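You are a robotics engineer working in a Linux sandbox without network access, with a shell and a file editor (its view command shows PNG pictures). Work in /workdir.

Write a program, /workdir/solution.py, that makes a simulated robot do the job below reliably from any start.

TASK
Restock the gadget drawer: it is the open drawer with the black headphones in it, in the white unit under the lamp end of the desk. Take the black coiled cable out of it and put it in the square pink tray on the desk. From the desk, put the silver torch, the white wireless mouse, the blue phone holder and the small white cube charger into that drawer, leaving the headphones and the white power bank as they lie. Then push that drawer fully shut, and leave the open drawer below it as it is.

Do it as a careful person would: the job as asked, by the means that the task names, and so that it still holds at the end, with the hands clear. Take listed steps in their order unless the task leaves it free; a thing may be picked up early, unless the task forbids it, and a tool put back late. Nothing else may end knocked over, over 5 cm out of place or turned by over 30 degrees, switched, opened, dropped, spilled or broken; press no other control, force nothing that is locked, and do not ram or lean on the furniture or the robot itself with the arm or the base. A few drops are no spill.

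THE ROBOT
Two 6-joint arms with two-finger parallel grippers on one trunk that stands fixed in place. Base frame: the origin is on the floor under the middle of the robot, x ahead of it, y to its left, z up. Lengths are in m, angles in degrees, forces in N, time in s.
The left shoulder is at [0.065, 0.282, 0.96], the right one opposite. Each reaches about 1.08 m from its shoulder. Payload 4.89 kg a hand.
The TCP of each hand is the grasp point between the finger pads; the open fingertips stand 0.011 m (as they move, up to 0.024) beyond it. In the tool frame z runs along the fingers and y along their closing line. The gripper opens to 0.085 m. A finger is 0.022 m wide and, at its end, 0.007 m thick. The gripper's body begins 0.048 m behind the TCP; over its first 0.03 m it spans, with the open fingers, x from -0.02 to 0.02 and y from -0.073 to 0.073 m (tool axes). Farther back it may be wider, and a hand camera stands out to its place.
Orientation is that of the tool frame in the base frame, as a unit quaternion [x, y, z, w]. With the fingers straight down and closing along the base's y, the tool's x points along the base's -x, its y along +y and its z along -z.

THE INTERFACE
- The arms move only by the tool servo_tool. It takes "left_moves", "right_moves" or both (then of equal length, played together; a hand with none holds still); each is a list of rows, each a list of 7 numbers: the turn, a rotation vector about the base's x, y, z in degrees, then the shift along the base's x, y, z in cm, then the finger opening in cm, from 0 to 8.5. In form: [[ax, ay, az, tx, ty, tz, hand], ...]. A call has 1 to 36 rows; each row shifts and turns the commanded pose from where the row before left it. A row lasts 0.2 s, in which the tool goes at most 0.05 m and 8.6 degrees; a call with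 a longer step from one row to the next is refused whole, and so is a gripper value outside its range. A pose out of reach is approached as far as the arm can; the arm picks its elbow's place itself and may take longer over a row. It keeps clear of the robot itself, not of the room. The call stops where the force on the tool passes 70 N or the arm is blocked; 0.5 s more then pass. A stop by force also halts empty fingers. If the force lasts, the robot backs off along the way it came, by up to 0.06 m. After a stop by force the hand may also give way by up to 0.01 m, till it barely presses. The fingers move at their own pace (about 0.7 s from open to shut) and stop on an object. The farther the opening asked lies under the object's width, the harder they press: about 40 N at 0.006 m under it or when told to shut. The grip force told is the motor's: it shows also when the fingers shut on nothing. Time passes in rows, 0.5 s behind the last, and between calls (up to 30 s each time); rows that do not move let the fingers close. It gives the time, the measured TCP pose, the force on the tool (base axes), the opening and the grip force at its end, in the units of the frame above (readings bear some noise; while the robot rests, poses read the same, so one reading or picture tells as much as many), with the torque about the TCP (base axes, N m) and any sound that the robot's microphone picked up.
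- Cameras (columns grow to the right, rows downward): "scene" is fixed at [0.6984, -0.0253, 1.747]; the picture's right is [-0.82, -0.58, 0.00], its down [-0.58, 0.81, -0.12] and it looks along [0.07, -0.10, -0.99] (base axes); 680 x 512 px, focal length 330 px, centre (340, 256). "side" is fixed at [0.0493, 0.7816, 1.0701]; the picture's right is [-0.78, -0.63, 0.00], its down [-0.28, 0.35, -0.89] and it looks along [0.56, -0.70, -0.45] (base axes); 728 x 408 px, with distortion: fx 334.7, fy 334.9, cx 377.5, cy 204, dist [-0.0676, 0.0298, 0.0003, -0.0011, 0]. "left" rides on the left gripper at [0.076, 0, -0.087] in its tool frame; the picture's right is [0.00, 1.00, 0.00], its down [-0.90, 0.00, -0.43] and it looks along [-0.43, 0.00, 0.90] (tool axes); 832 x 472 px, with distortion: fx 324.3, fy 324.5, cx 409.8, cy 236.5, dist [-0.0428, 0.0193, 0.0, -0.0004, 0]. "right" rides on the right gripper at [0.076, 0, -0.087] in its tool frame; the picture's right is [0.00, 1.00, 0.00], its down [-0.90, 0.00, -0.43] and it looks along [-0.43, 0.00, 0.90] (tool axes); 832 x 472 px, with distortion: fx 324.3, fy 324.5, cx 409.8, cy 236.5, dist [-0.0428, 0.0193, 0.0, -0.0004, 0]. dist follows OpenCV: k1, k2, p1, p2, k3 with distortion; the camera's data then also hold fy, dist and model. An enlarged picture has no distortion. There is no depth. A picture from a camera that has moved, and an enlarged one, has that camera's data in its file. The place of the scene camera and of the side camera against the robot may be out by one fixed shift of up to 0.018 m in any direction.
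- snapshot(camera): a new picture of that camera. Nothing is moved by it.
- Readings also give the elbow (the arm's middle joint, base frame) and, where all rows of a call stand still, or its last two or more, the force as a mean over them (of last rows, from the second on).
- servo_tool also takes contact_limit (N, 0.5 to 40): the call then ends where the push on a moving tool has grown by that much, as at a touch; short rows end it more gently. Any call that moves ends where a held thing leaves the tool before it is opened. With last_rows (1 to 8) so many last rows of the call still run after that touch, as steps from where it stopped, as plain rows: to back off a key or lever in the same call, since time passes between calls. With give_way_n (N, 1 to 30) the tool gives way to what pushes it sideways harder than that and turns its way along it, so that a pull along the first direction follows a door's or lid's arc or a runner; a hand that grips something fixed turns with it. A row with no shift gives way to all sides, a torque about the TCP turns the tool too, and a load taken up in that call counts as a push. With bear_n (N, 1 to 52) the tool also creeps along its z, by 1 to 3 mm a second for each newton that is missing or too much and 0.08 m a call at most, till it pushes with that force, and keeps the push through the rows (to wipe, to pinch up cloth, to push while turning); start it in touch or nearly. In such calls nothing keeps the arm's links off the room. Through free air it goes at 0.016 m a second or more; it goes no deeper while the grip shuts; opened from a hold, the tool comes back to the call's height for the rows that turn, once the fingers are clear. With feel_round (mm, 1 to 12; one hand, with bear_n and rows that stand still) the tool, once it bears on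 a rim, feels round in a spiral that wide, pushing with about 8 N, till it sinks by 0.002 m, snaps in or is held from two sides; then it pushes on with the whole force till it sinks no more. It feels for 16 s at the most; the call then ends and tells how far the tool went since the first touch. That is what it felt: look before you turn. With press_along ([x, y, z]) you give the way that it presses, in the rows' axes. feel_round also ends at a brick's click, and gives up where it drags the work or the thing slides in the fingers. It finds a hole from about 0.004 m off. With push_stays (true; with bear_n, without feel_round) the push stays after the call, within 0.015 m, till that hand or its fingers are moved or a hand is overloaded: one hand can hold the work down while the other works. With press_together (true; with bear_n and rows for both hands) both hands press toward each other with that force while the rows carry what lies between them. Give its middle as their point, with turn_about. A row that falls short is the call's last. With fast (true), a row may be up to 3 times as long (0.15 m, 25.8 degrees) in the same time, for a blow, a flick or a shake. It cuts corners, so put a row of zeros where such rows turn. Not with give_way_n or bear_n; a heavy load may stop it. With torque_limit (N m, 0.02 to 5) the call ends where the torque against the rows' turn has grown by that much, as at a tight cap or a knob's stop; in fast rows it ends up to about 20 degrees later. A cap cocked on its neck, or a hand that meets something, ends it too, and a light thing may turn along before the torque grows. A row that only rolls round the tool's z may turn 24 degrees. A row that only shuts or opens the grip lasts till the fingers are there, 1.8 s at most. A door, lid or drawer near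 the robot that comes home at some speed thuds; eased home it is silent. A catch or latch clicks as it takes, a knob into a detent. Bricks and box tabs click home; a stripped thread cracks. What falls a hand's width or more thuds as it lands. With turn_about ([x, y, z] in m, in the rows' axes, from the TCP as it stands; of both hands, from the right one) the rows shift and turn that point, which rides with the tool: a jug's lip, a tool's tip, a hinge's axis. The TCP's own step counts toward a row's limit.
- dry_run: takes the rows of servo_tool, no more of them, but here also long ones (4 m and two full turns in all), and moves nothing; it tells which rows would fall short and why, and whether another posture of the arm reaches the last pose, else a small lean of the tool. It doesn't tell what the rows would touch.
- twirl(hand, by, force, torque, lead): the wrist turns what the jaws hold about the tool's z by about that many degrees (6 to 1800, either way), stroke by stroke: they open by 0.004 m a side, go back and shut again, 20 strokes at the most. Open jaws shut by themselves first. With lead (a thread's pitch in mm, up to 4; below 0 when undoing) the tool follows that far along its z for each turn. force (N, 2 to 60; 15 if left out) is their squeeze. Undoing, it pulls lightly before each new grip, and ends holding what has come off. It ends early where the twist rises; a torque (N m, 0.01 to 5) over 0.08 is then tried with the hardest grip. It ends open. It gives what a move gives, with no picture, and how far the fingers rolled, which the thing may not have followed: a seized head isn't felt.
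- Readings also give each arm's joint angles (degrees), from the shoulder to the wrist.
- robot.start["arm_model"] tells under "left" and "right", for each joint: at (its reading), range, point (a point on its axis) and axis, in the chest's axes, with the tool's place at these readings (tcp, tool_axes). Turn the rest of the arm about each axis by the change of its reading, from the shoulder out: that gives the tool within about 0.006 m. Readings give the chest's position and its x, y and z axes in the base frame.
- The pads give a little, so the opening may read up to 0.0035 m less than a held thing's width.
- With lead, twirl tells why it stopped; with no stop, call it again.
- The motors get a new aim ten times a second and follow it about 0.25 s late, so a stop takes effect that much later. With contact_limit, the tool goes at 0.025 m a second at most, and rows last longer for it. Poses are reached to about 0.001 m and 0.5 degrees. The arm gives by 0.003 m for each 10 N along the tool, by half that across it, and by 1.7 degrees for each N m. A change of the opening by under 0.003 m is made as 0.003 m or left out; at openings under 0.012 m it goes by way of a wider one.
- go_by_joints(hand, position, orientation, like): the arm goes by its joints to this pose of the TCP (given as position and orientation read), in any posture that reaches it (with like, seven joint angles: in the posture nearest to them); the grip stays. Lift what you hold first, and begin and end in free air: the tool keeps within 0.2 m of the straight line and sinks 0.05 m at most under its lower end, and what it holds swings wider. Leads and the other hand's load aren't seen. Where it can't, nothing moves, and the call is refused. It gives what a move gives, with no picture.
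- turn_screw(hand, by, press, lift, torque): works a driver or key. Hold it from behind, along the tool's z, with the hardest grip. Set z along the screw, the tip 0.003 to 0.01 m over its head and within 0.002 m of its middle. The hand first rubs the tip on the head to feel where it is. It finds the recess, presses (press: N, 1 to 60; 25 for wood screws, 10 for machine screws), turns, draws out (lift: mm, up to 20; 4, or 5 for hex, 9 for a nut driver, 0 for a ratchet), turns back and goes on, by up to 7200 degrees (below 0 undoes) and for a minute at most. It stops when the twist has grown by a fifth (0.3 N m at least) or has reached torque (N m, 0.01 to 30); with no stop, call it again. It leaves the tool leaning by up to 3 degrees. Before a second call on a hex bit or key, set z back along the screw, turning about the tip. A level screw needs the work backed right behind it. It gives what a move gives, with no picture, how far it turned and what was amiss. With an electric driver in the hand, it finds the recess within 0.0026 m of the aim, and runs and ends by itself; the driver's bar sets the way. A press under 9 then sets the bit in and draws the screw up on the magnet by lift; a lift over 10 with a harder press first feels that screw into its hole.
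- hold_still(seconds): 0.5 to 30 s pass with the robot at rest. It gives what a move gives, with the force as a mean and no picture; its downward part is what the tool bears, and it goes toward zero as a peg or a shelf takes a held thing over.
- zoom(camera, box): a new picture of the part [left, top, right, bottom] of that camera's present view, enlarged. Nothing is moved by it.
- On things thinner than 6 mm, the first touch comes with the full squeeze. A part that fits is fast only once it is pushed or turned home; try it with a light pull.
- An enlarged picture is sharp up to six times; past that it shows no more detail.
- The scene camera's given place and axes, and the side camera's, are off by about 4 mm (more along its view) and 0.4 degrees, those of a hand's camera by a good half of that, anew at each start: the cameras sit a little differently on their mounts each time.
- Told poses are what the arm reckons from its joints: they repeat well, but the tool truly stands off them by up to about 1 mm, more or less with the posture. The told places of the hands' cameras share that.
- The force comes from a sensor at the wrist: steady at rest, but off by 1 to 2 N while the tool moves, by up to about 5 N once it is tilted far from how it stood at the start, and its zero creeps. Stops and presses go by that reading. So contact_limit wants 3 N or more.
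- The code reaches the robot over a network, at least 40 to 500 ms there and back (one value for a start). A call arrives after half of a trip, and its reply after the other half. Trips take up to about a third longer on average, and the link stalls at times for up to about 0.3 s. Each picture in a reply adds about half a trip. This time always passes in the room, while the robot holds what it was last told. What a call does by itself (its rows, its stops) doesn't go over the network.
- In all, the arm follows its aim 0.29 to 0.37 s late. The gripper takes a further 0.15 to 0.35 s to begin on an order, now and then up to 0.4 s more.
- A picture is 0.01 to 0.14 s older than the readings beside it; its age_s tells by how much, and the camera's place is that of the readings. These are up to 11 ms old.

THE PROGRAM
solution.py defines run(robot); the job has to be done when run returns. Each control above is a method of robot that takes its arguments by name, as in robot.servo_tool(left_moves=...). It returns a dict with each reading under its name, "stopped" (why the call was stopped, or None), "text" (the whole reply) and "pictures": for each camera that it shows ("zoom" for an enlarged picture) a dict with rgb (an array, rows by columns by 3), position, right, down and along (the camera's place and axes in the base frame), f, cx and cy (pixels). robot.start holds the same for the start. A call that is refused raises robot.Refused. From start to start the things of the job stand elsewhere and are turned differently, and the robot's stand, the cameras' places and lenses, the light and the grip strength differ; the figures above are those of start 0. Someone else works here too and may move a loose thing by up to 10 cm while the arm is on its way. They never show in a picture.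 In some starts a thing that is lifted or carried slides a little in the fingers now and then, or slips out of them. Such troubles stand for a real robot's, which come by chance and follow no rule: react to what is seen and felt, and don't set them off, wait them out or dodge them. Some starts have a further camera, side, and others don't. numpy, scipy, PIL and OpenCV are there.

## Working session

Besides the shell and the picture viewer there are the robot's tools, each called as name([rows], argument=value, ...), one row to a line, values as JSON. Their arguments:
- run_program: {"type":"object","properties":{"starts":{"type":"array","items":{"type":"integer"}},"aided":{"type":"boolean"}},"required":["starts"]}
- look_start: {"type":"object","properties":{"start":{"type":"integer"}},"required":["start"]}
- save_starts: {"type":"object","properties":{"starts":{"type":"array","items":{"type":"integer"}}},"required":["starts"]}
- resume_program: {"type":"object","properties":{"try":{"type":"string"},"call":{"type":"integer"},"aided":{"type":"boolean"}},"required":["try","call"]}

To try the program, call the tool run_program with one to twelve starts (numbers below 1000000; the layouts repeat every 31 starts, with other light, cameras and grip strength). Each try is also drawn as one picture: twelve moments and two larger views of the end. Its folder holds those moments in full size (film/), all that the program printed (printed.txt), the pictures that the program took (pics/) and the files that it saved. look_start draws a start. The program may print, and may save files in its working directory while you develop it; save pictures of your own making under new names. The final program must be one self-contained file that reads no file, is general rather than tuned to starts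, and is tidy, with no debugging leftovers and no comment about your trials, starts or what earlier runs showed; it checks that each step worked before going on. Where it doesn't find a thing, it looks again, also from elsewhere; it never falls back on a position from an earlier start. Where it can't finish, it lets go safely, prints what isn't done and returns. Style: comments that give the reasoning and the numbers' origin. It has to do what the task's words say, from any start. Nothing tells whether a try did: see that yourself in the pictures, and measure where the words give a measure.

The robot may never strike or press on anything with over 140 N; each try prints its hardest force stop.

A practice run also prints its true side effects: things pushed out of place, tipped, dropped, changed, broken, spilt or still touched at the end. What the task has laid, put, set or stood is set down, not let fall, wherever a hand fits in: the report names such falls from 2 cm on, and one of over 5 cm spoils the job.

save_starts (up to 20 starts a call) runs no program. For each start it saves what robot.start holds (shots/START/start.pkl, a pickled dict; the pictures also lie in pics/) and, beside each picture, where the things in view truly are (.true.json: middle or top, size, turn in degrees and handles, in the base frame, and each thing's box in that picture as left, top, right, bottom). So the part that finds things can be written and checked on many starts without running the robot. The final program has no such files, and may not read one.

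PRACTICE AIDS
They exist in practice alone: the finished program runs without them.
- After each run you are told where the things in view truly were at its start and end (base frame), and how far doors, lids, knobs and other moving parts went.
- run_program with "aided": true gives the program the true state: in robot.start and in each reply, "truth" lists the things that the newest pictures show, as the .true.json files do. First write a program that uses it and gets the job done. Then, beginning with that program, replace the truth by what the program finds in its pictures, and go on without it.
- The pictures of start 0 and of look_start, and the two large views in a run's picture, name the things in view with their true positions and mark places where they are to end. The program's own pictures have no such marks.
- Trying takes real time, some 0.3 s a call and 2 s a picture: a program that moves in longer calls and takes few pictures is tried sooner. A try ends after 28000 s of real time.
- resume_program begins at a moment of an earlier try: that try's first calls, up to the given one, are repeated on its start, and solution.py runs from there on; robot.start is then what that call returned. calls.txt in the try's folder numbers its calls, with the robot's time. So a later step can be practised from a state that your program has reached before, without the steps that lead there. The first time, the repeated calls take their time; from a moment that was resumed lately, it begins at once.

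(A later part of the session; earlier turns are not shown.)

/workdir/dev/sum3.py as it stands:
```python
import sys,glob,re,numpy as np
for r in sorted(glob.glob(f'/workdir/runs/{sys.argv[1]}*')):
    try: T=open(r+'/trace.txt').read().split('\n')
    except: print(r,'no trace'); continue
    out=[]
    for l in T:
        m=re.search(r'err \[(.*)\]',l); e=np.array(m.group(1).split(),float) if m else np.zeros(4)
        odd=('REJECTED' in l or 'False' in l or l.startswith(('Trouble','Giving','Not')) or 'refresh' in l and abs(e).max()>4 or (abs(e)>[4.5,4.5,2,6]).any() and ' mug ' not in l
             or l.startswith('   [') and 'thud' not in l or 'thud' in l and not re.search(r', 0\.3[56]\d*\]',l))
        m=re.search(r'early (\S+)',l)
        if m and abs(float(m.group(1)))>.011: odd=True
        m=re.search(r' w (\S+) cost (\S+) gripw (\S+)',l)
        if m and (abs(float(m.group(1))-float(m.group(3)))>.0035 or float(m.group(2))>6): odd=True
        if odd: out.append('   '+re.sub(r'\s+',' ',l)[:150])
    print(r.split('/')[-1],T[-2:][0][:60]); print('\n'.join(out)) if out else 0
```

run_program(starts=[82,86,87,88,89,90,91,93,94,95,96,97], aided=true)

```text
start 82: the program ran to its end; ended at 343 s after 161 calls; force stops 0; side effects: none; picture: runs/025_start82/film.png
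truly, at the start (base frame, m): coiled cable middle [0.482, 0.295, 0.294], turned 125.0 degrees; pink tray top [0.825, -0.07, 0.737], turned -90.0 degrees; torch middle [0.865, -0.53, 0.756], turned -33.0 degrees; inside of the left unit middle drawer top [0.575, 0.25, 0.287], turned -90.0 degrees; white wireless mouse middle [0.738, -0.221, 0.751], turned -82.0 degrees; blue phone holder middle [0.726, 0.097, 0.745], turned 167.0 degrees; small white charger middle [0.823, 0.095, 0.747], turned -29.0 degrees; left unit middle drawer middle [0.558, 0.25, 0.331], slid to 0.41 (shut 0.0, open 0.42); wireless mouse scroll wheel middle [0.742, -0.248, 0.756], turned to 0.0 degrees (shut 0.0, open 360.0); sticky notes middle [0.79, 0.33, 0.739], turned -82.0 degrees; lid middle [0.94, 0.36, 0.944], turned -90.0 degrees; pink tray middle [0.825, -0.07, 0.749], turned -90.0 degrees; marker pen middle [0.82, 0.19, 0.743], turned -20.0 degrees; water bottle middle [0.94, 0.36, 0.84], turned -90.0 degrees
truly, at the end (base frame, m): coiled cable middle [0.827, -0.067, 0.745], turned -145.0 degrees; pink tray top [0.825, -0.07, 0.737], turned -90.0 degrees; torch middle [0.84, 0.316, 0.309], turned 0.0 degrees; white wireless mouse middle [0.958, 0.251, 0.304], turned -1.0 degrees; blue phone holder middle [0.839, 0.256, 0.298], turned 91.0 degrees; small white charger middle [0.946, 0.178, 0.3], turned 0.0 degrees; left unit middle drawer middle [0.968, 0.25, 0.331], slid to 0.0 (shut 0.0, open 0.42)
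truly, parts that move: left unit middle drawer slides from 0 (shut) to 420 (open) mm: 410 at the start, 0 to 410 on the way, 0 at the end; wireless mouse scroll wheel turns from 0 (shut) to 360 (open) degrees: 0 at the start, 0 to 0 on the way, -0 at the end; tester key slides from 0 (shut) to 2 (open) mm: -0 at the start, -0 to -0 on the way, -0 at the end; battery charger switch slides from 0 (shut) to 12 (open) mm: 0 at the start, 0 to 0 on the way, 0 at the end; left unit second drawer slides from 0 (shut) to 420 (open) mm: 401.3 at the start, 401.3 to 401.3 on the way, 401.3 at the end; waste bin bail turns from 0 (shut) to 120 (open) degrees: -0 at the start, -0 to -0 on the way, -0 at the end; left unit top drawer slides from 0 (shut) to 420 (open) mm: 0 at the start, 0 to 0 on the way, 0 at the end; left unit fourth drawer slides from 0 (shut) to 420 (open) mm: 0 at the start, 0 to 0 on the way, 0 at the end
The drawer is restocked and shut.

start 86: the program ran to its end; ended at 344 s after 166 calls; force stops 0; side effects: none; picture: runs/025_start86/film.png
truly, at the start (base frame, m): coiled cable middle [0.442, 0.376, 0.294], turned 64.0 degrees; pink tray top [0.825, -0.02, 0.737], turned -90.0 degrees; torch middle [0.821, -0.334, 0.756], turned 105.0 degrees; inside of the left unit middle drawer top [0.575, 0.3, 0.287], turned -90.0 degrees; white wireless mouse middle [0.885, -0.149, 0.751], turned -10.0 degrees; blue phone holder middle [0.725, 0.117, 0.745], turned 72.0 degrees; small white charger middle [0.829, 0.148, 0.747], turned -150.0 degrees; left unit middle drawer middle [0.558, 0.3, 0.331], slid to 0.41 (shut 0.0, open 0.42); sticky notes middle [0.79, 0.38, 0.739], turned -82.0 degrees; marker pen middle [0.82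, 0.24, 0.743], turned -20.0 degrees; lid middle [0.94, 0.41, 0.944], turned -90.0 degrees; water bottle middle [0.94, 0.41, 0.84], turned -90.0 degrees; pink tray middle [0.825, -0.02, 0.749], turned -90.0 degrees; wireless mouse scroll wheel middle [0.911, -0.154, 0.756], turned to 0.0 degrees (shut 0.0, open 360.0); mug middle [1.0, 0.3, 0.781], turned 50.0 degrees
truly, at the end (base frame, m): coiled cable middle [0.821, -0.019, 0.745], turned -31.0 degrees; pink tray top [0.825, -0.02, 0.737], turned -90.0 degrees; torch middle [0.85, 0.365, 0.309], turned 0.0 degrees; white wireless mouse middle [0.946, 0.284, 0.304], turned -92.0 degrees; blue phone holder middle [0.807, 0.301, 0.298], turned 89.0 degrees; small white charger middle [0.872, 0.305, 0.3], turned 180.0 degrees; left unit middle drawer middle [0.968, 0.3, 0.331], slid to 0.0 (shut 0.0, open 0.42)
truly, parts that move: left unit middle drawer slides from 0 (shut) to 420 (open) mm: 410 at the start, -0 to 410 on the way, 0 at the end; wireless mouse scroll wheel turns from 0 (shut) to 360 (open) degrees: 0 at the start, 0 to 0 on the way, 0 at the end; tester key slides from 0 (shut) to 2 (open) mm: -0 at the start, -0 to -0 on the way, -0 at the end; battery charger switch slides from 0 (shut) to 12 (open) mm: 0 at the start, 0 to 0 on the way, 0 at the end; left unit second drawer slides from 0 (shut) to 420 (open) mm: 401.3 at the start, 401.3 to 401.3 on the way, 401.3 at the end; waste bin bail turns from 0 (shut) to 120 (open) degrees: -0 at the start, -0 to -0 on the way, -0 at the end; left unit top drawer slides from 0 (shut) to 420 (open) mm: 0 at the start, 0 to 0 on the way, 0 at the end; left unit fourth drawer slides from 0 (shut) to 420 (open) mm: 0 at the start, 0 to 0 on the way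, 0 at the end
The drawer is restocked and shut.

start 87: the program ran to its end; ended at 427 s after 177 calls; force stops 0; side effects: none; picture: runs/025_start87/film.png
truly, at the start (base frame, m): coiled cable middle [0.41, 0.381, 0.294], turned 29.0 degrees; pink tray top [0.875, -0.02, 0.737], turned -90.0 degrees; torch middle [0.922, -0.214, 0.756], turned -65.0 degrees; inside of the left unit middle drawer top [0.625, 0.3, 0.287], turned -90.0 degrees; white wireless mouse middle [0.771, -0.155, 0.751], turned 96.0 degrees; blue phone holder middle [0.989, 0.111, 0.745], turned 39.0 degrees; small white charger middle [0.881, 0.166, 0.747], turned 61.0 degrees; left unit middle drawer middle [0.608, 0.3, 0.331], slid to 0.41 (shut 0.0, open 0.42); wireless mouse scroll wheel middle [0.768, -0.128, 0.756], turned to 0.0 degrees (shut 0.0, open 360.0); pink tray middle [0.875, -0.02, 0.749], turned -90.0 degrees; sticky notes middle [0.84, 0.38, 0.739], turned -82.0 degrees
truly, at the end (base frame, m): coiled cable middle [0.879, -0.017, 0.745], turned -156.0 degrees; pink tray top [0.875, -0.02, 0.737], turned -90.0 degrees; torch middle [0.889, 0.369, 0.309], turned -1.0 degrees; white wireless mouse middle [0.999, 0.301, 0.304], turned -180.0 degrees; blue phone holder middle [0.882, 0.31, 0.298], turned 91.0 degrees; small white charger middle [0.993, 0.228, 0.3], turned 179.0 degrees; left unit middle drawer middle [1.018, 0.3, 0.331], slid to -0.0 (shut 0.0, open 0.42)
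truly, parts that move: left unit middle drawer slides from 0 (shut) to 420 (open) mm: 410 at the start, -0 to 410 on the way, -0 at the end; wireless mouse scroll wheel turns from 0 (shut) to 360 (open) degrees: 0 at the start, 0 to 0 on the way, 0 at the end; tester key slides from 0 (shut) to 2 (open) mm: -0 at the start, -0 to -0 on the way, -0 at the end; battery charger switch slides from 0 (shut) to 12 (open) mm: 0 at the start, 0 to 0 on the way, 0 at the end; left unit second drawer slides from 0 (shut) to 420 (open) mm: 401.3 at the start, 401.3 to 401.3 on the way, 401.3 at the end; lavalier microphone box lid turns from 0 (shut) to 170 (open) degrees: -0 at the start, -0 to -0 on the way, -0 at the end; waste bin bail turns from 0 (shut) to 120 (open) degrees: -0 at the start, -0 to -0 on the way, -0 at the end; left unit top drawer slides from 0 (shut) to 420 (open) mm: 0 at the start, 0 to 0 on the way, 0 at the end
The drawer is restocked and shut.

start 88: the program ran to its end; ended at 324 s after 161 calls; force stops 0; side effects: none; picture: runs/025_start88/film.png
truly, at the start (base frame, m): coiled cable middle [0.387, 0.228, 0.294], turned 166.0 degrees; pink tray top [0.825, -0.12, 0.737], turned -90.0 degrees; torch middle [0.831, -0.416, 0.756], turned -129.0 degrees; inside of the left unit middle drawer top [0.575, 0.2, 0.287], turned -90.0 degrees; white wireless mouse middle [0.765, -0.25, 0.751], turned -90.0 degrees; blue phone holder middle [0.919, 0.035, 0.745], turned 75.0 degrees; small white charger middle [0.708, 0.06, 0.747], turned 149.0 degrees; left unit middle drawer middle [0.558, 0.2, 0.331], slid to 0.41 (shut 0.0, open 0.42); lid middle [0.94, 0.31, 0.944], turned -90.0 degrees; wireless mouse scroll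 wheel middle [0.765, -0.277, 0.756], turned to 0.0 degrees (shut 0.0, open 360.0); sticky notes middle [0.79, 0.28, 0.739], turned -82.0 degrees; water bottle middle [0.94, 0.31, 0.84], turned -90.0 degrees; pink tray middle [0.825, -0.12, 0.749], turned -90.0 degrees; marker pen middle [0.82, 0.14, 0.743], turned -20.0 degrees
truly, at the end (base frame, m): coiled cable middle [0.817, -0.125, 0.745], turned -24.0 degrees; pink tray top [0.825, -0.12, 0.737], turned -90.0 degrees; torch middle [0.85, 0.264, 0.309], turned 179.0 degrees; white wireless mouse middle [0.959, 0.198, 0.304], turned -3.0 degrees; blue phone holder middle [0.839, 0.204, 0.298], turned 0.0 degrees; small white charger middle [0.947, 0.127, 0.3], turned -179.0 degrees; left unit middle drawer middle [0.968, 0.2, 0.331], slid to -0.0 (shut 0.0, open 0.42)
truly, parts that move: left unit middle drawer slides from 0 (shut) to 420 (open) mm: 410 at the start, -0 to 410 on the way, -0 at the end; wireless mouse scroll wheel turns from 0 (shut) to 360 (open) degrees: 0 at the start, 0 to 0 on the way, 0 at the end; tester key slides from 0 (shut) to 2 (open) mm: -0 at the start, -0 to -0 on the way, -0 at the end; battery charger switch slides from 0 (shut) to 12 (open) mm: 0 at the start, 0 to 0 on the way, 0 at the end; left unit second drawer slides from 0 (shut) to 420 (open) mm: 401.3 at the start, 401.3 to 401.3 on the way, 401.3 at the end; waste bin bail turns from 0 (shut) to 120 (open) degrees: -0 at the start, -0 to -0 on the way, -0 at the end; left unit top drawer slides from 0 (shut) to 420 (open) mm: 0 at the start, 0 to 0 on the way, 0 at the end; left unit fourth drawer slides from 0 (shut) to 420 (open) mm: 0 at the start, 0 to 0 on the way, 0 at the end
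The drawer is restocked and shut.

start 89: the program ran to its end; ended at 505 s after 243 calls; force stops 0; side effects: none; picture: runs/025_start89/film.png
truly, at the start (base frame, m): coiled cable middle [0.518, 0.321, 0.294], turned -96.0 degrees; pink tray top [0.875, -0.07, 0.737], turned -90.0 degrees; torch middle [0.81, -0.386, 0.756], turned -18.0 degrees; inside of the left unit middle drawer top [0.625, 0.25, 0.287], turned -90.0 degrees; white wireless mouse middle [0.848, -0.221, 0.751], turned -51.0 degrees; blue phone holder middle [0.992, 0.067, 0.745], turned -69.0 degrees; small white charger middle [0.813, 0.08, 0.747], turned -72.0 degrees; left unit middle drawer middle [0.608, 0.25, 0.331], slid to 0.41 (shut 0.0, open 0.42); wireless mouse scroll wheel middle [0.865, -0.242, 0.756], turned to 0.0 degrees (shut 0.0, open 360.0); pink tray middle [0.875, -0.07, 0.749], turned -90.0 degrees; lid middle [0.99, 0.36, 0.944], turned -90.0 degrees; sticky notes middle [0.84, 0.33, 0.739], turned -82.0 degrees; marker pen middle [0.87, 0.19, 0.743], turned -20.0 degrees; water bottle middle [0.99, 0.36, 0.84], turned -90.0 degrees
truly, at the end (base frame, m): coiled cable middle [0.88, -0.071, 0.745], turned 152.0 degrees; pink tray top [0.875, -0.07, 0.737], turned -90.0 degrees; torch middle [0.887, 0.318, 0.309], turned 179.0 degrees; white wireless mouse middle [0.997, 0.252, 0.304], turned 0.0 degrees; blue phone holder middle [0.88, 0.259, 0.298], turned 0.0 degrees; small white charger middle [1.001, 0.143, 0.3], turned -90.0 degrees; left unit middle drawer middle [1.018, 0.25, 0.331], slid to -0.0 (shut 0.0, open 0.42)
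truly, parts that move: left unit middle drawer slides from 0 (shut) to 420 (open) mm: 410 at the start, -0 to 410 on the way, -0 at the end; wireless mouse scroll wheel turns from 0 (shut) to 360 (open) degrees: 0 at the start, 0 to 0 on the way, 0 at the end; tester key slides from 0 (shut) to 2 (open) mm: -0 at the start, -0 to -0 on the way, -0 at the end; battery charger switch slides from 0 (shut) to 12 (open) mm: 0 at the start, 0 to 0 on the way, 0 at the end; left unit second drawer slides from 0 (shut) to 420 (open) mm: 401.3 at the start, 401.3 to 401.3 on the way, 401.3 at the end; waste bin bail turns from 0 (shut) to 120 (open) degrees: -0 at the start, -0 to -0 on the way, -0 at the end; left unit top drawer slides from 0 (shut) to 420 (open) mm: 0 at the start, 0 to 0 on the way, 0 at the end; left unit fourth drawer slides from 0 (shut) to 420 (open) mm: 0 at the start, 0 to 0 on the way, 0 at the end
Trouble: the silver torch slipped out of the fingers
Trouble: the left hand has no clear way
The drawer is restocked and shut.

start 90: the program ran to its end; ended at 442 s after 202 calls; force stops 0; side effects: none; picture: runs/025_start90/film.png
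truly, at the start (base frame, m): coiled cable middle [0.481, 0.266, 0.294], turned -180.0 degrees; pink tray top [0.875, -0.12, 0.737], turned -90.0 degrees; torch middle [0.864, -0.45, 0.756], turned 112.0 degrees; inside of the left unit middle drawer top [0.625, 0.2, 0.287], turned -90.0 degrees; white wireless mouse middle [0.815, -0.25, 0.751], turned -90.0 degrees; blue phone holder middle [0.79, -0.003, 0.745], turned -136.0 degrees; small white charger middle [0.951, 0.03, 0.747], turned 61.0 degrees; left unit middle drawer middle [0.608, 0.2, 0.331], slid to 0.41 (shut 0.0, open 0.42); wireless mouse scroll wheel middle [0.815, -0.277, 0.756], turned to 0.0 degrees (shut 0.0, open 360.0); sticky notes middle [0.84, 0.28, 0.739], turned -82.0 degrees; lid middle [0.99, 0.31, 0.944], turned -90.0 degrees; pink tray middle [0.875, -0.12, 0.749], turned -90.0 degrees; marker pen middle [0.87, 0.14, 0.743], turned -20.0 degrees
truly, at the end (base frame, m): coiled cable middle [0.868, -0.124, 0.745], turned 11.0 degrees; pink tray top [0.875, -0.12, 0.737], turned -90.0 degrees; torch middle [0.9, 0.26, 0.309], turned 180.0 degrees; white wireless mouse middle [1.001, 0.197, 0.304], turned 179.0 degrees; blue phone holder middle [0.888, 0.199, 0.298], turned 91.0 degrees; small white charger middle [0.995, 0.127, 0.3], turned 0.0 degrees; left unit middle drawer middle [1.018, 0.2, 0.331], slid to -0.0 (shut 0.0, open 0.42)
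truly, parts that move: left unit middle drawer slides from 0 (shut) to 420 (open) mm: 410 at the start, -0 to 410 on the way, -0 at the end; wireless mouse scroll wheel turns from 0 (shut) to 360 (open) degrees: 0 at the start, 0 to 0 on the way, 0 at the end; tester key slides from 0 (shut) to 2 (open) mm: -0 at the start, -0 to -0 on the way, -0 at the end; battery charger switch slides from 0 (shut) to 12 (open) mm: 0 at the start, 0 to 0 on the way, 0 at the end; left unit second drawer slides from 0 (shut) to 420 (open) mm: 401.3 at the start, 401.3 to 401.3 on the way, 401.3 at the end; waste bin bail turns from 0 (shut) to 120 (open) degrees: -0 at the start, -0 to -0 on the way, -0 at the end; left unit top drawer slides from 0 (shut) to 420 (open) mm: 0 at the start, 0 to 0 on the way, 0 at the end; left unit fourth drawer slides from 0 (shut) to 420 (open) mm: 0 at the start, 0 to 0 on the way, 0 at the end
The drawer is restocked and shut.

start 91: the program ran to its end; ended at 385 s after 192 calls; force stops 0; side effects: none; picture: runs/025_start91/film.png
truly, at the start (base frame, m): coiled cable middle [0.465, 0.293, 0.294], turned -94.0 degrees; pink tray top [0.875, -0.07, 0.737], turned -90.0 degrees; torch middle [0.96, -0.418, 0.756], turned -89.0 degrees; inside of the left unit middle drawer top [0.625, 0.25, 0.287], turned -90.0 degrees; white wireless mouse middle [0.797, -0.279, 0.751], turned -97.0 degrees; blue phone holder middle [0.861, 0.04, 0.745], turned 90.0 degrees; small white charger middle [0.963, 0.114, 0.747], turned -161.0 degrees; left unit middle drawer middle [0.608, 0.25, 0.331], slid to 0.41 (shut 0.0, open 0.42); sticky notes middle [0.84, 0.33, 0.739], turned -82.0 degrees; marker pen middle [0.87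, 0.19, 0.743], turned -20.0 degrees; lid middle [0.99, 0.36, 0.944], turned -90.0 degrees; water bottle middle [0.99, 0.36, 0.84], turned -90.0 degrees; pink tray middle [0.875, -0.07, 0.749], turned -90.0 degrees
truly, at the end (base frame, m): coiled cable middle [0.863, -0.072, 0.745], turned 35.0 degrees; pink tray top [0.875, -0.07, 0.737], turned -90.0 degrees; torch middle [0.882, 0.315, 0.309], turned 0.0 degrees; white wireless mouse middle [0.995, 0.251, 0.304], turned 0.0 degrees; blue phone holder middle [0.877, 0.256, 0.298], turned 90.0 degrees; small white charger middle [0.986, 0.178, 0.3], turned 180.0 degrees; left unit middle drawer middle [1.018, 0.25, 0.331], slid to -0.0 (shut 0.0, open 0.42)
truly, parts that move: left unit middle drawer slides from 0 (shut) to 420 (open) mm: 410 at the start, -0 to 410 on the way, -0 at the end; wireless mouse scroll wheel turns from 0 (shut) to 360 (open) degrees: 0 at the start, 0 to 0 on the way, 0 at the end; tester key slides from 0 (shut) to 2 (open) mm: -0 at the start, -0 to -0 on the way, -0 at the end; battery charger switch slides from 0 (shut) to 12 (open) mm: 0 at the start, 0 to 0 on the way, 0 at the end; left unit second drawer slides from 0 (shut) to 420 (open) mm: 401.3 at the start, 401.3 to 401.3 on the way, 401.3 at the end; waste bin bail turns from 0 (shut) to 120 (open) degrees: -0 at the start, -0 to -0 on the way, -0 at the end; left unit top drawer slides from 0 (shut) to 420 (open) mm: 0 at the start, 0 to 0 on the way, 0 at the end; left unit fourth drawer slides from 0 (shut) to 420 (open) mm: 0 at the start, 0 to 0 on the way, 0 at the end
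The drawer is restocked and shut.

start 93: the program ran to its end; ended at 706 s after 414 calls; force stops 0; side effects: none; picture: runs/025_start93/film.png
truly, at the start (base frame, m): coiled cable middle [0.413, 0.305, 0.294], turned -104.0 degrees; pink tray top [0.875, -0.07, 0.737], turned -90.0 degrees; torch middle [0.834, -0.46, 0.756], turned 18.0 degrees; inside of the left unit middle drawer top [0.625, 0.25, 0.287], turned -90.0 degrees; white wireless mouse middle [0.976, -0.226, 0.751], turned 101.0 degrees; blue phone holder middle [0.863, 0.039, 0.745], turned 4.0 degrees; small white charger middle [0.949, 0.114, 0.747], turned 153.0 degrees; left unit middle drawer middle [0.608, 0.25, 0.331], slid to 0.41 (shut 0.0, open 0.42); sticky notes middle [0.84, 0.33, 0.739], turned -82.0 degrees; lid middle [0.99, 0.36, 0.944], turned -90.0 degrees; pink tray middle [0.875, -0.07, 0.749], turned -90.0 degrees; water bottle middle [0.99, 0.36, 0.84], turned -90.0 degrees; marker pen middle [0.87, 0.19, 0.743], turned -20.0 degrees; wireless mouse scroll wheel middle [0.971, -0.2, 0.756], turned to 0.0 degrees (shut 0.0, open 360.0)
truly, at the end (base frame, m): coiled cable middle [0.868, -0.074, 0.745], turned 34.0 degrees; pink tray top [0.875, -0.07, 0.737], turned -90.0 degrees; torch middle [0.474, 0.317, 0.309], turned -1.0 degrees; inside of the left unit middle drawer top [0.626, 0.25, 0.287], turned -90.0 degrees; white wireless mouse middle [0.574, 0.251, 0.304], turned -180.0 degrees; blue phone holder middle [0.462, 0.25, 0.298], turned 0.0 degrees; small white charger middle [0.949, 0.114, 0.747], turned 153.0 degrees; left unit middle drawer middle [0.608, 0.25, 0.331], slid to 0.4095 (shut 0.0, open 0.42)
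truly, parts that move: left unit middle drawer slides from 0 (shut) to 420 (open) mm: 410 at the start, 409.5 to 410 on the way, 409.5 at the end; wireless mouse scroll wheel turns from 0 (shut) to 360 (open) degrees: 0 at the start, 0 to 0 on the way, -0 at the end; tester key slides from 0 (shut) to 2 (open) mm: -0 at the start, -0 to -0 on the way, -0 at the end; battery charger switch slides from 0 (shut) to 12 (open) mm: 0 at the start, 0 to 0 on the way, 0 at the end; left unit top drawer slides from 0 (shut) to 420 (open) mm: 0 at the start, 0 to 0 on the way, 0 at the end; left unit second drawer slides from 0 (shut) to 420 (open) mm: 401.3 at the start, 401.3 to 401.3 on the way, 401.3 at the end; watch band box lid turns from 0 (shut) to 170 (open) degrees: -0 at the start, -0 to -0 on the way, -0 at the end; waste bin bail turns from 0 (shut) to 120 (open) degrees: -0 at the start, -0 to -0 on the way, -0 at the end
Trouble: the blue phone holder is not where it was
Trouble: the small white cube charger was not found
Trouble: the small white cube charger was not found
Not done: the small white cube charger is not in the drawer; the drawer is not shut

start 94: the program ran to its end; ended at 419 s after 182 calls; force stops 0; side effects: none; picture: runs/025_start94/film.png
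truly, at the start (base frame, m): coiled cable middle [0.431, 0.217, 0.294], turned -11.0 degrees; pink tray top [0.875, -0.12, 0.737], turned -90.0 degrees; torch middle [0.797, -0.379, 0.756], turned 150.0 degrees; inside of the left unit middle drawer top [0.625, 0.2, 0.287], turned -90.0 degrees; white wireless mouse middle [0.791, -0.256, 0.751], turned 174.0 degrees; blue phone holder middle [0.779, 0.037, 0.745], turned -169.0 degrees; small white charger middle [0.764, -0.096, 0.747], turned 179.0 degrees; left unit middle drawer middle [0.608, 0.2, 0.331], slid to 0.41 (shut 0.0, open 0.42); wireless mouse scroll wheel middle [0.764, -0.253, 0.756], turned to 0.0 degrees (shut 0.0, open 360.0); pink tray middle [0.875, -0.12, 0.749], turned -90.0 degrees
truly, at the end (base frame, m): coiled cable middle [0.879, -0.123, 0.745], turned 147.0 degrees; pink tray top [0.875, -0.12, 0.737], turned -90.0 degrees; torch middle [0.909, 0.266, 0.309], turned 179.0 degrees; white wireless mouse middle [1.004, 0.196, 0.304], turned -179.0 degrees; blue phone holder middle [0.888, 0.207, 0.298], turned 90.0 degrees; small white charger middle [0.994, 0.126, 0.3], turned 180.0 degrees; left unit middle drawer middle [1.018, 0.2, 0.331], slid to 0.0 (shut 0.0, open 0.42)
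truly, parts that move: left unit middle drawer slides from 0 (shut) to 420 (open) mm: 410 at the start, -0 to 410 on the way, 0 at the end; wireless mouse scroll wheel turns from 0 (shut) to 360 (open) degrees: 0 at the start, 0 to 0 on the way, 0 at the end; tester key slides from 0 (shut) to 2 (open) mm: -0 at the start, -0 to -0 on the way, -0 at the end; battery charger switch slides from 0 (shut) to 12 (open) mm: 0 at the start, 0 to 0 on the way, 0 at the end; left unit top drawer slides from 0 (shut) to 420 (open) mm: 0 at the start, 0 to 0 on the way, 0 at the end; left unit second drawer slides from 0 (shut) to 420 (open) mm: 401.3 at the start, 401.3 to 401.3 on the way, 401.3 at the end; lavalier microphone box lid turns from 0 (shut) to 170 (open) degrees: -0 at the start, -0 to -0 on the way, -0 at the end; waste bin bail turns from 0 (shut) to 120 (open) degrees: -0 at the start, -0 to -0 on the way, -0 at the end
The drawer is restocked and shut.

start 95: the program ran to its end; ended at 344 s after 171 calls; force stops 0; side effects: none; picture: runs/025_start95/film.png
truly, at the start (base frame, m): coiled cable middle [0.419, 0.314, 0.294], turned -140.0 degrees; pink tray top [0.775, -0.07, 0.737], turned -90.0 degrees; torch middle [0.718, -0.43, 0.756], turned -156.0 degrees; inside of the left unit middle drawer top [0.525, 0.25, 0.287], turned -90.0 degrees; white wireless mouse middle [0.715, -0.2, 0.751], turned -90.0 degrees; blue phone holder middle [0.695, 0.041, 0.745], turned -95.0 degrees; small white charger middle [0.898, -0.019, 0.747], turned 24.0 degrees; left unit middle drawer middle [0.508, 0.25, 0.331], slid to 0.41 (shut 0.0, open 0.42); lid middle [0.89, 0.36, 0.944], turned -90.0 degrees; sticky notes middle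 [0.74, 0.33, 0.739], turned -82.0 degrees; water bottle middle [0.89, 0.36, 0.84], turned -90.0 degrees; marker pen middle [0.77, 0.19, 0.743], turned -20.0 degrees; mug middle [0.95, 0.25, 0.781], turned 50.0 degrees; wireless mouse scroll wheel middle [0.715, -0.227, 0.756], turned to 0.0 degrees (shut 0.0, open 360.0); pink tray middle [0.775, -0.07, 0.749], turned -90.0 degrees; left unit top drawer middle [0.918, 0.25, 0.602], slid to 0.0 (shut 0.0, open 0.42)
truly, at the end (base frame, m): coiled cable middle [0.783, -0.072, 0.745], turned 142.0 degrees; pink tray top [0.775, -0.07, 0.737], turned -90.0 degrees; torch middle [0.783, 0.317, 0.309], turned 0.0 degrees; white wireless mouse middle [0.898, 0.252, 0.304], turned -1.0 degrees; blue phone holder middle [0.778, 0.258, 0.298], turned -90.0 degrees; small white charger middle [0.899, 0.137, 0.3], turned -90.0 degrees; left unit middle drawer middle [0.918, 0.25, 0.331], slid to -0.0 (shut 0.0, open 0.42); sticky notes middle [0.74, 0.33, 0.739], turned -82.0 degrees
truly, parts that move: left unit middle drawer slides from 0 (shut) to 420 (open) mm: 410 at the start, -0 to 410 on the way, -0 at the end; wireless mouse scroll wheel turns from 0 (shut) to 360 (open) degrees: 0 at the start, 0 to 0 on the way, -0 at the end; left unit top drawer slides from 0 (shut) to 420 (open) mm: 0 at the start, 0 to 0 on the way, 0 at the end; tester key slides from 0 (shut) to 2 (open) mm: -0 at the start, -0 to -0 on the way, -0 at the end; battery charger switch slides from 0 (shut) to 12 (open) mm: 0 at the start, 0 to 0 on the way, 0 at the end; left unit second drawer slides from 0 (shut) to 420 (open) mm: 401.3 at the start, 401.3 to 401.3 on the way, 401.3 at the end; lavalier microphone box lid turns from 0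 (shut) to 170 (open) degrees: -0 at the start, -0 to -0 on the way, -0 at the end; waste bin bail turns from 0 (shut) to 120 (open) degrees: -0 at the start, -0 to -0 on the way, -0 at the end
The drawer is restocked and shut.

start 96: the program ran to its end; ended at 457 s after 194 calls; force stops 0; side effects: none; picture: runs/025_start96/film.png
truly, at the start (base frame, m): coiled cable middle [0.48, 0.39, 0.294], turned 152.0 degrees; pink tray top [0.825, -0.02, 0.737], turned -90.0 degrees; torch middle [0.766, -0.235, 0.756], turned 104.0 degrees; inside of the left unit middle drawer top [0.575, 0.3, 0.287], turned -90.0 degrees; white wireless mouse middle [0.907, -0.341, 0.751], turned -74.0 degrees; blue phone holder middle [0.733, 0.123, 0.745], turned 131.0 degrees; small white charger middle [0.94, -0.046, 0.747], turned 51.0 degrees; left unit middle drawer middle [0.558, 0.3, 0.331], slid to 0.41 (shut 0.0, open 0.42); pink tray middle [0.825, -0.02, 0.749], turned -90.0 degrees; sticky notes middle [0.79, 0.38, 0.739], turned -82.0 degrees; marker pen middle [0.82, 0.24, 0.743], turned -20.0 degrees; wireless mouse scroll wheel middle [0.914, -0.367, 0.756], turned to 0.0 degrees (shut 0.0, open 360.0); lid middle [0.94, 0.41, 0.944], turned -90.0 degrees
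truly, at the end (base frame, m): coiled cable middle [0.817, -0.039, 0.745], turned -6.0 degrees; pink tray top [0.825, -0.02, 0.737], turned -90.0 degrees; torch middle [0.83, 0.364, 0.309], turned 0.0 degrees; white wireless mouse middle [0.95, 0.299, 0.304], turned 0.0 degrees; blue phone holder middle [0.836, 0.305, 0.298], turned 90.0 degrees; small white charger middle [0.949, 0.226, 0.3], turned 0.0 degrees; left unit middle drawer middle [0.968, 0.3, 0.331], slid to 0.0 (shut 0.0, open 0.42)
truly, parts that move: left unit middle drawer slides from 0 (shut) to 420 (open) mm: 410 at the start, -0 to 410 on the way, 0 at the end; wireless mouse scroll wheel turns from 0 (shut) to 360 (open) degrees: 0 at the start, 0 to 0 on the way, 0 at the end; tester key slides from 0 (shut) to 2 (open) mm: -0 at the start, -0 to -0 on the way, -0 at the end; battery charger switch slides from 0 (shut) to 12 (open) mm: 0 at the start, 0 to 0 on the way, 0 at the end; left unit second drawer slides from 0 (shut) to 420 (open) mm: 401.3 at the start, 401.3 to 401.3 on the way, 401.3 at the end; waste bin bail turns from 0 (shut) to 120 (open) degrees: -0 at the start, -0 to -0 on the way, -0 at the end; left unit fourth drawer slides from 0 (shut) to 420 (open) mm: 0 at the start, 0 to 0 on the way, 0 at the end; left unit top drawer slides from 0 (shut) to 420 (open) mm: 0 at the start, 0 to 0 on the way, 0 at the end
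The drawer is restocked and shut.

start 97: the program ran to its end; ended at 410 s after 191 calls; force stops 0; side effects: none; picture: runs/025_start97/film.png
truly, at the start (base frame, m): coiled cable middle [0.521, 0.337, 0.294], turned -91.0 degrees; pink tray top [0.875, -0.07, 0.737], turned -90.0 degrees; torch middle [0.899, -0.464, 0.756], turned 129.0 degrees; inside of the left unit middle drawer top [0.625, 0.25, 0.287], turned -90.0 degrees; white wireless mouse middle [0.793, -0.297, 0.751], turned 75.0 degrees; blue phone holder middle [0.811, 0.105, 0.745], turned -123.0 degrees; small white charger middle [0.947, 0.064, 0.747], turned -171.0 degrees; left unit middle drawer middle [0.608, 0.25, 0.331], slid to 0.41 (shut 0.0, open 0.42); wireless mouse scroll wheel middle [0.8, -0.271, 0.756], turned to 0.0 degrees (shut 0.0, open 360.0); sticky notes middle [0.84, 0.33, 0.739], turned -82.0 degrees; lid middle [0.99, 0.36, 0.944], turned -90.0 degrees; marker pen middle [0.87, 0.19, 0.743], turned -20.0 degrees; water bottle middle [0.99, 0.36, 0.84], turned -90.0 degrees; pink tray middle [0.875, -0.07, 0.749], turned -90.0 degrees; mug middle [1.05, 0.25, 0.781], turned 50.0 degrees
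truly, at the end (base frame, m): coiled cable middle [0.878, -0.071, 0.745], turned 148.0 degrees; pink tray top [0.875, -0.07, 0.737], turned -90.0 degrees; torch middle [0.881, 0.318, 0.309], turned 0.0 degrees; white wireless mouse middle [1.002, 0.249, 0.304], turned 1.0 degrees; blue phone holder middle [0.89, 0.254, 0.298], turned 92.0 degrees; small white charger middle [0.998, 0.177, 0.3], turned -179.0 degrees; left unit middle drawer middle [1.018, 0.25, 0.331], slid to -0.0 (shut 0.0, open 0.42)
truly, parts that move: left unit middle drawer slides from 0 (shut) to 420 (open) mm: 410 at the start, -0 to 410 on the way, -0 at the end; wireless mouse scroll wheel turns from 0 (shut) to 360 (open) degrees: 0 at the start, 0 to 0 on the way, 0 at the end; tester key slides from 0 (shut) to 2 (open) mm: -0 at the start, -0 to -0 on the way, -0 at the end; battery charger switch slides from 0 (shut) to 12 (open) mm: 0 at the start, 0 to 0 on the way, 0 at the end; left unit second drawer slides from 0 (shut) to 420 (open) mm: 401.3 at the start, 401.3 to 401.3 on the way, 401.3 at the end; lavalier microphone box lid turns from 0 (shut) to 170 (open) degrees: -0 at the start, -0 to -0 on the way, -0 at the end; waste bin bail turns from 0 (shut) to 120 (open) degrees: -0 at the start, -0 to -0 on the way, -0 at the end; brown microphone carton lid turns from 0 (shut) to 170 (open) degrees: -0 at the start, -0 to -0 on the way, -0 at the end
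The drawer is restocked and shut.
```

```bash
cd /workdir; export OMP_NUM_THREADS=1; grep -n -E "charger|holder" runs/025_start93/trace.txt | cut -c1-150 | head -60; python3 dev/sum3.py 025 | grep -v "^   note.*charger.*REJ" | head -70; cat dev/ds.py | head -60
```

```text
5:      note survey holder [  0.864   0.038   0.734 184.427] 0.57 ok err [ 1.1 -1.3  0.   0.4]
8:      note survey charger [  0.75    0.413   0.734 270.668] 0.30 REJECTED err [-198.6  298.7    0.   117.7]
11:      note inspect charger [  0.856   0.355   0.734 189.474] 0.32 REJECTED err [-93.  241.2   0.   36.5]
12:      note inspect charger [  1.011  -0.422   0.734 181.906] 0.34 REJECTED err [  62.2 -536.3    0.    28.9]
17:      note survey charger [  1.076  -0.507   0.734 267.425] 0.28 REJECTED err [ 126.8 -620.7    0.   114.4]
19:      note inspect charger [  1.011  -0.422   0.734 181.906] 0.33 REJECTED err [  62.2 -536.3    0.    28.9]
20:      note inspect charger [ 0.758 -0.521  0.734  5.405] 0.28 REJECTED err [-191.2 -634.8    0.  -147.6]
52:      note update holder [ 0.883  0.034  0.734 48.162] 0.26 REJECTED err [20.1 -5.3  0.  44.2]
53:Trouble: the blue phone holder is not where it was
54:      note survey holder [  0.864   0.038   0.734 185.356] 0.52 ok err [ 1.1 -0.8  0.   1.4]
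55:      note update holder [0.863 0.039 0.734 3.715] 0.59 ok err [ 0.1 -0.3  0.  -0.3]
56:[216] t=390.1 still_there holder True
57:[216] t=390.1 approach holder left stance [0.863 0.04  0.757] [94. -7.  0.] open 0.083 w 0.059 cost 0.7 gripw 0.0848
58:[219] t=396.8 take holder left stance [0.862 0.041 0.757] [94. -7.  0.] open 0.083 w 0.059 cost 0.7 gripw 0.0592
59:      release holder [ 0.462  0.25   0.287 -0.209] early 0.0002
60:      note confirm holder [ 0.462  0.251  0.287 -0.209] 0.75 ok err [ 0.5  0.6  0.  -0.2]
61:      note survey charger [  0.795   0.413   0.734 270.668] 0.25 REJECTED err [-154.1  298.7    0.   117.7]
62:      note inspect charger [  0.853   0.419   0.734 269.587] 0.36 REJECTED err [-95.6 304.7   0.  116.6]
63:      note inspect charger [  0.831   0.419   0.734 269.587] 0.40 REJECTED err [-117.6  305.2    0.   116.6]
64:      note survey charger [  0.951   0.113   0.734 153.741] 0.28 REJECTED err [ 1.5 -1.3  0.   0.7]
65:      note inspect charger [ 1.041  0.152  0.734 -1.081] 0.41 REJECTED err [  91.5   38.2    0.  -154.1]
66:      note inspect charger [  0.857   0.361   0.734 278.805] 0.39 REJECTED err [-92.  247.2   0.  125.8]
67:      note inspect charger [ 0.749 -0.442  0.734 86.6  ] 0.33 REJECTED err [-199.7 -555.8    0.   -66.4]
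68:      note survey charger [  1.056  -0.51    0.734 268.506] 0.20 REJECTED err [ 106.8 -623.7    0.   115.5]
69:      note inspect charger [  1.011  -0.427   0.734 192.717] 0.33 REJECTED err [  61.7 -540.8    0.    39.7]
70:      note inspect charger [  0.854   0.361   0.734 278.805] 0.36 REJECTED err [-94.5 247.2   0.  125.8]
71:Trouble: the small white cube charger was not found
73:      note survey charger [  1.01   -0.422   0.734 179.175] 0.24 REJECTED err [  60.7 -536.3    0.    26.2]
74:      note inspect charger [  1.013  -0.413   0.734 160.227] 0.38 REJECTED err [  64.2 -526.8    0.     7.2]
75:      note inspect charger [ 1.087 -0.389  0.734  6.486] 0.35 REJECTED err [ 137.7 -503.2    0.  -146.5]
76:      note inspect charger [ 1.045  0.313  0.734 56.842] 0.30 REJECTED err [ 96.  199.3   0.  -96.2]
77:      note inspect charger [ 0.829  0.384  0.734 97.98 ] 0.31 REJECTED err [-120.   269.7    0.   -55. ]
78:      note survey charger [ 0.762 -0.495  0.734 23.272] 0.18 REJECTED err [-186.7 -609.4    0.  -129.7]
79:      note inspect charger [  0.746  -0.418   0.734 276.643] 0.26 REJECTED err [-203.3 -532.4    0.   123.6]
80:      note survey charger [  0.83    0.199   0.734 347.539] 0.20 REJECTED err [-119.    85.2    0.  -165.5]
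81:      note inspect charger [  0.865   0.31    0.734 187.312] 0.35 REJECTED err [-83.5 195.7   0.   34.3]
82:      note inspect charger [ 0.897 -0.407  0.734 73.627] 0.29 REJECTED err [ -52.3 -521.3    0.   -79.4]
83:Trouble: the small white cube charger was not found
84:Not done: the small white cube charger is not in the drawer; the drawer is not shut
025_start82 The drawer is restocked and shut.
   [39] t=68.4 approach cable left stance [0.506 0.307 0.313] [336. 0. -0.] open 0.037 w 0.013 cost 0.7 gripw 0.0376
   [59] t=107.5 approach torch right stance [ 0.865 -0.531 0.76 ] [328. 0. 0.] open 0.054 w 0.03 cost 0.0 gripw 0.0543
   [78] t=148.2 approach torch left stance [0.797 0.039 0.76 ] [-0. 0. 0.] open 0.047 w 0.03 cost 1.8 gripw 0.0471
   [96] t=187.9 approach mouse left stance [ 0.737 -0.215 0.758] [278. 14. 0.] open 0.084 w 0.06 cost 0.3 gripw 0.0847
   [114] t=225.6 approach holder left stance [0.723 0.097 0.76 ] [347. 14. 0.] open 0.070 w 0.046 cost 0.3 gripw 0.0705
   [132] t=262.3 approach charger left stance [0.831 0.091 0.76 ] [331. 0. 0.] open 0.052 w 0.028 cost 0.0 gripw 0.0521
025_start86 The drawer is restocked and shut.
   [39] t=66.7 approach cable left stance [0.463 0.346 0.313] [65. 0. -0.] open 0.037 w 0.013 cost 0.3 gripw 0.0375
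   [59] t=105.5 approach torch right stance [ 0.822 -0.334 0.76 ] [107. 0. 0.] open 0.054 w 0.03 cost 0.0 gripw 0.054
   [78] t=142.4 approach torch left stance [ 0.763 -0.162 0.761] [300. 7. 0.] open 0.054 w 0.03 cost 0.1 gripw 0.054
   [96] t=182.1 approach mouse left stance [ 0.879 -0.147 0.758] [-10. 28. 0.] open 0.077 w 0.06 cost 2.6 gripw 0.0767
   [114] t=217.4 approach holder left stance [0.726 0.12 0.76 ] [251. 14. 0.] open 0.070 w 0.046 cost 0.3 gripw 0.07
    release holder [ 0.387 0.299 0.287 90.239] early 0.0176
   [137] t=264.8 approach charger left stance [0.824 0.145 0.76 ] [390. 0. 0.] open 0.052 w 0.028 cost 0.0 gripw 0.052
025_start87 The drawer is restocked and shut.
   [45] t=99.3 approach cable left stance [0.42 0.362 0.315] [ 59. -14. -0.] open 0.037 w 0.013 cost 2.0 gripw 0.0368
   [65] t=147.2 approach torch right stance [ 0.92 -0.213 0.761] [296. 7. 0.] open 0.054 w 0.03 cost 0.1 gripw 0.054
   [84] t=191.4 approach torch left stance [0.783 0.102 0.76 ] [79. 0. 0.] open 0.054 w 0.03 cost 0.0 gripw 0.0543
   [102] t=235.8 approach mouse left stance [ 0.77 -0.158 0.757] [275. 7. 0.] open 0.084 w 0.06 cost 0.1 gripw 0.0852
   [121] t=283.2 approach holder left stance [0.978 0.105 0.763] [219. -35. 7.] open 0.070 w 0.046 cost 8.5 gripw 0.0699
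   [124] t=291.4 take holder left stance [0.978 0.105 0.764] [-142. -35. 7.] open 0.070 w 0.046 cost 8.5 gripw 0.048
   [139] t=325.6 still_there charger False
   [148] t=337.6 approach charger left stance [0.935 0.148 0.762] [244. 0. 7.] open 0.052 w 0.028 cost 2.3 gripw 0.052
025_start88 The drawer is restocked and shut.
    note survey bottle [0.936 0.304 0.734 1.432] 0.90 ok err [-3.6 -5.7 0. 0.4]
   [39] t=61.5 approach cable left stance [0.402 0.253 0.315] [377. -14. -0.] open 0.037 w 0.013 cost 1.0 gripw 0.0367
   [59] t=102.8 approach torch right stance [ 0.83 -0.416 0.76 ] [411. 0. 0.] open 0.054 w 0.03 cost 0.0 gripw 0.0544
   [78] t=137.7 approach torch left stance [ 0.786 -0.006 0.76 ] [359. 0. 0.] open 0.054 w 0.03 cost 0.0 gripw 0.0541
   [96] t=175.4 approach mouse left stance [ 0.761 -0.243 0.762] [270. 14. 7.] open 0.084 w 0.06 cost 3.2 gripw 0.0852
   [114] t=210.7 approach holder left stance [0.914 0.035 0.758] [344. 14. 0.] open 0.083 w 0.059 cost 0.9 gripw 0.0852
   [132] t=246.6 approach charger left stance [0.704 0.061 0.762] [329. -14. 0.] open 0.052 w 0.028 cost 0.3 gripw 0.052
025_start89 The drawer is restocked and shut.
   [39] t=75.8 approach cable left stance [0.489 0.335 0.316] [445. 21. -0.] open 0.037 w 0.013 cost 1.0 gripw 0.0373
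   [59] t=116.8 approach torch right stance [ 0.81 -0.386 0.762] [342. 14. 0.] open 0.054 w 0.03 cost 0.3 gripw 0.0545
    [62] t=125.2 right at [0.8099, -0.3865, 0.7918] F [-0.4, 0.1, 0.2] w 0.0173 | stopped in row 4 (right hand): the held thing left the tool; the comman
   Trouble: the silver torch slipped out of the fingers
   [90] t=172.3 approach torch right stance [ 0.808 -0.383 0.762] [342. 14. 0.] open 0.054 w 0.03 cost 0.3 gripw 0.0545
   [109] t=212.1 approach torch left stance [0.886 0.072 0.761] [217. -7. 0.] open 0.054 w 0.03 cost 0.3 gripw 0.0545
   [127] t=254.2 still_there mouse False
   Trouble: the left hand has no clear way
   [156] t=299.9 approach mouse right stance [ 0.796 -0.27 0.756] [316. 0. 0.] open 0.084 w 0.06 cost 0.0 gripw 0.0849
   [175] t=336.4 approach mouse left stance [ 0.793 -0.193 0.758] [320. 14. 0.] open 0.077 w 0.06 cost 1.2 gripw 0.0773
   [194] t=379.2 approach holder left stance [0.984 0.067 0.762] [201. -28. 7.] open 0.083 w 0.059 cost 5.7 gripw 0.0851
   [213] t=421.2 approach charger left stance [0.815 0.076 0.762] [468. -14. 0.] open 0.052 w 0.028 cost 0.4 gripw 0.052
025_start90 The drawer is restocked and shut.
   [39] t=71.9 approach cable left stance [0.505 0.235 0.315] [360. -14. -0.] open 0.037 w 0.013 cost 0.6 gripw 0.037
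   [59] t=115.2 approach torch right stance [ 0.863 -0.451 0.762] [293. 14. 0.] open 0.054 w 0.03 cost 0.3 gripw 0.0541
   [78] t=156.7 approach torch left stance [0.835 0.069 0.76 ] [340. 0. 0.] open 0.054 w 0.03 cost 0.1 gripw 0.0545
   [98] t=202.0 approach mouse right stance [ 0.815 -0.248 0.758] [450. 14. 0.] open 0.084 w 0.06 cost 0.3 gripw 0.0851
   [117] t=239.6 approach mouse left stance [0.819 0.077 0.756] [379. 0. 0.] open 0.084 w 0.06 cost 0.0 gripw 0.0851
   [134] t=275.8 approach holder left stance [ 0.79 -0.002 0.758] [45. 0. 0.] open 0.070 w 0.046 cost 0.0 gripw 0.07
   [154] t=321.9 approach charger right stance [0.951 0.031 0.762] [61. 35. 0.] open 0.052 w 0.028 cost 2.0 gripw 0.0525
   [173] t=360.3 approach charger left stance [ 0.82 -0.003 0.76 ] [-1. 0. 0.] open 0.052 w 0.028 cost 0.0 gripw 0.0521
025_start91 The drawer is restocked and shut.
   [39] t=66.4 still_there cable False
   [48] t=74.9 approach cable left stance [0.428 0.315 0.314] [414. -7. -0.] open 0.037 w 0.013 cost 1.0 gripw 0.0368
   [68] t=117.9 approach torch right stance [ 0.958 -0.419 0.762] [271. 0. 7.] open 0.054 w 0.03 cost 1.0 gripw 0.054
   [87] t=155.6 approach torch left stance [0.786 0.088 0.76 ] [79. 0. 0.] open 0.054 w 0.03 cost 0.0 gripw 0.054
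   [107] t=199.1 approach mouse right stance [ 0.797 -0.276 0.756] [444. 0. 0.] open 0.084 w 0.06 cost 0.0 gripw 0.0852
   [126] t=233.8 approach mouse left stance [0.786 0.094 0.756] [260. 0. 0.] open 0.084 w 0.06 cost 0.0 gripw 0.0852
   [144] t=269.5 approach holder left stance [0.86 0.042 0.759] [270. 7. 0.] open 0.070 w 0.046 cost 0.1 gripw 0.07
   [162] t=305.5 approach charger left stance [0.951 0.11 0.762] [380. 14. 0.] open 0.052 w 0.028 cost 0.5 gripw 0.052
025_start93 Not done: the small white cube charger is not in the drawer;
    note survey tray [ 0.882 0.445 0.734 90.026] 0.23 REJECTED err [ 6.9 514.7 0. -90. ]
    note survey bottle [0.991 0.355 0.734 0.716] 0.91 ok err [ 1. -4.8 0. -0.3]
    note survey mouse [ 0.98 -0.228 0.734 102.087] 0.44 REJECTED err [ 4.2 -1.8 0. 1.1]
    note survey charger [ 0.75 0.413 0.734 270.668] 0.30 REJECTED err [-198.6 298.7 0. 117.7]
    note inspect tray None 0.00 REJECTED
    note inspect charger [ 0.856 0.355 0.734 189.474] 0.32 REJECTED err [-93. 241.2 0. 36.5]
"""dataset access: looks of a run, with picture files"""
import pickle, glob, os, re, numpy as np, json, cv2
def looks(run):
    run=run if run.startswith('/') else '/workdir/runs/'+run
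    L=pickle.load(open(run+'/log.pkl','rb'))
    F=[f for f in sorted(glob.glob(run+'/pics/*.png'),key=lambda f:int(os.path.basename(f).split('_')[0])) if not os.path.basename(f).startswith('000')]
    assert len(F)>=len(L),(run,len(F),len(L))
    for l,f in zip(L,F):
        l['file']=f; l['kind']=l['chain'][1] if l['chain'][0]=='views_from' else l['chain'][0]; l['run']=os.path.basename(run)
    return L
def picture(f):
    c=json.load(open(f.replace('.png','.json')))
    c['rgb']=cv2.imread(f)[...,::-1].copy()
    return c
if __name__=='__main__':
    import sys; from mont import mont
    out,cols,w,kinds=sys.argv[1],int(sys.argv[2]),int(sys.argv[3]),sys.argv[4].split(',')
    L=[l for r in sys.argv[5:] for l in looks(r) if l['kind'] in kinds or f"{l['kind']}:{l['name']}" in kinds or str(l['n']) in kinds]
    mont([l['file'] for l in L],out,cols,w,[f"{l['run'][4:]} {l['n']} {l['kind']} {l['name'] or ''}" for l in L])
```

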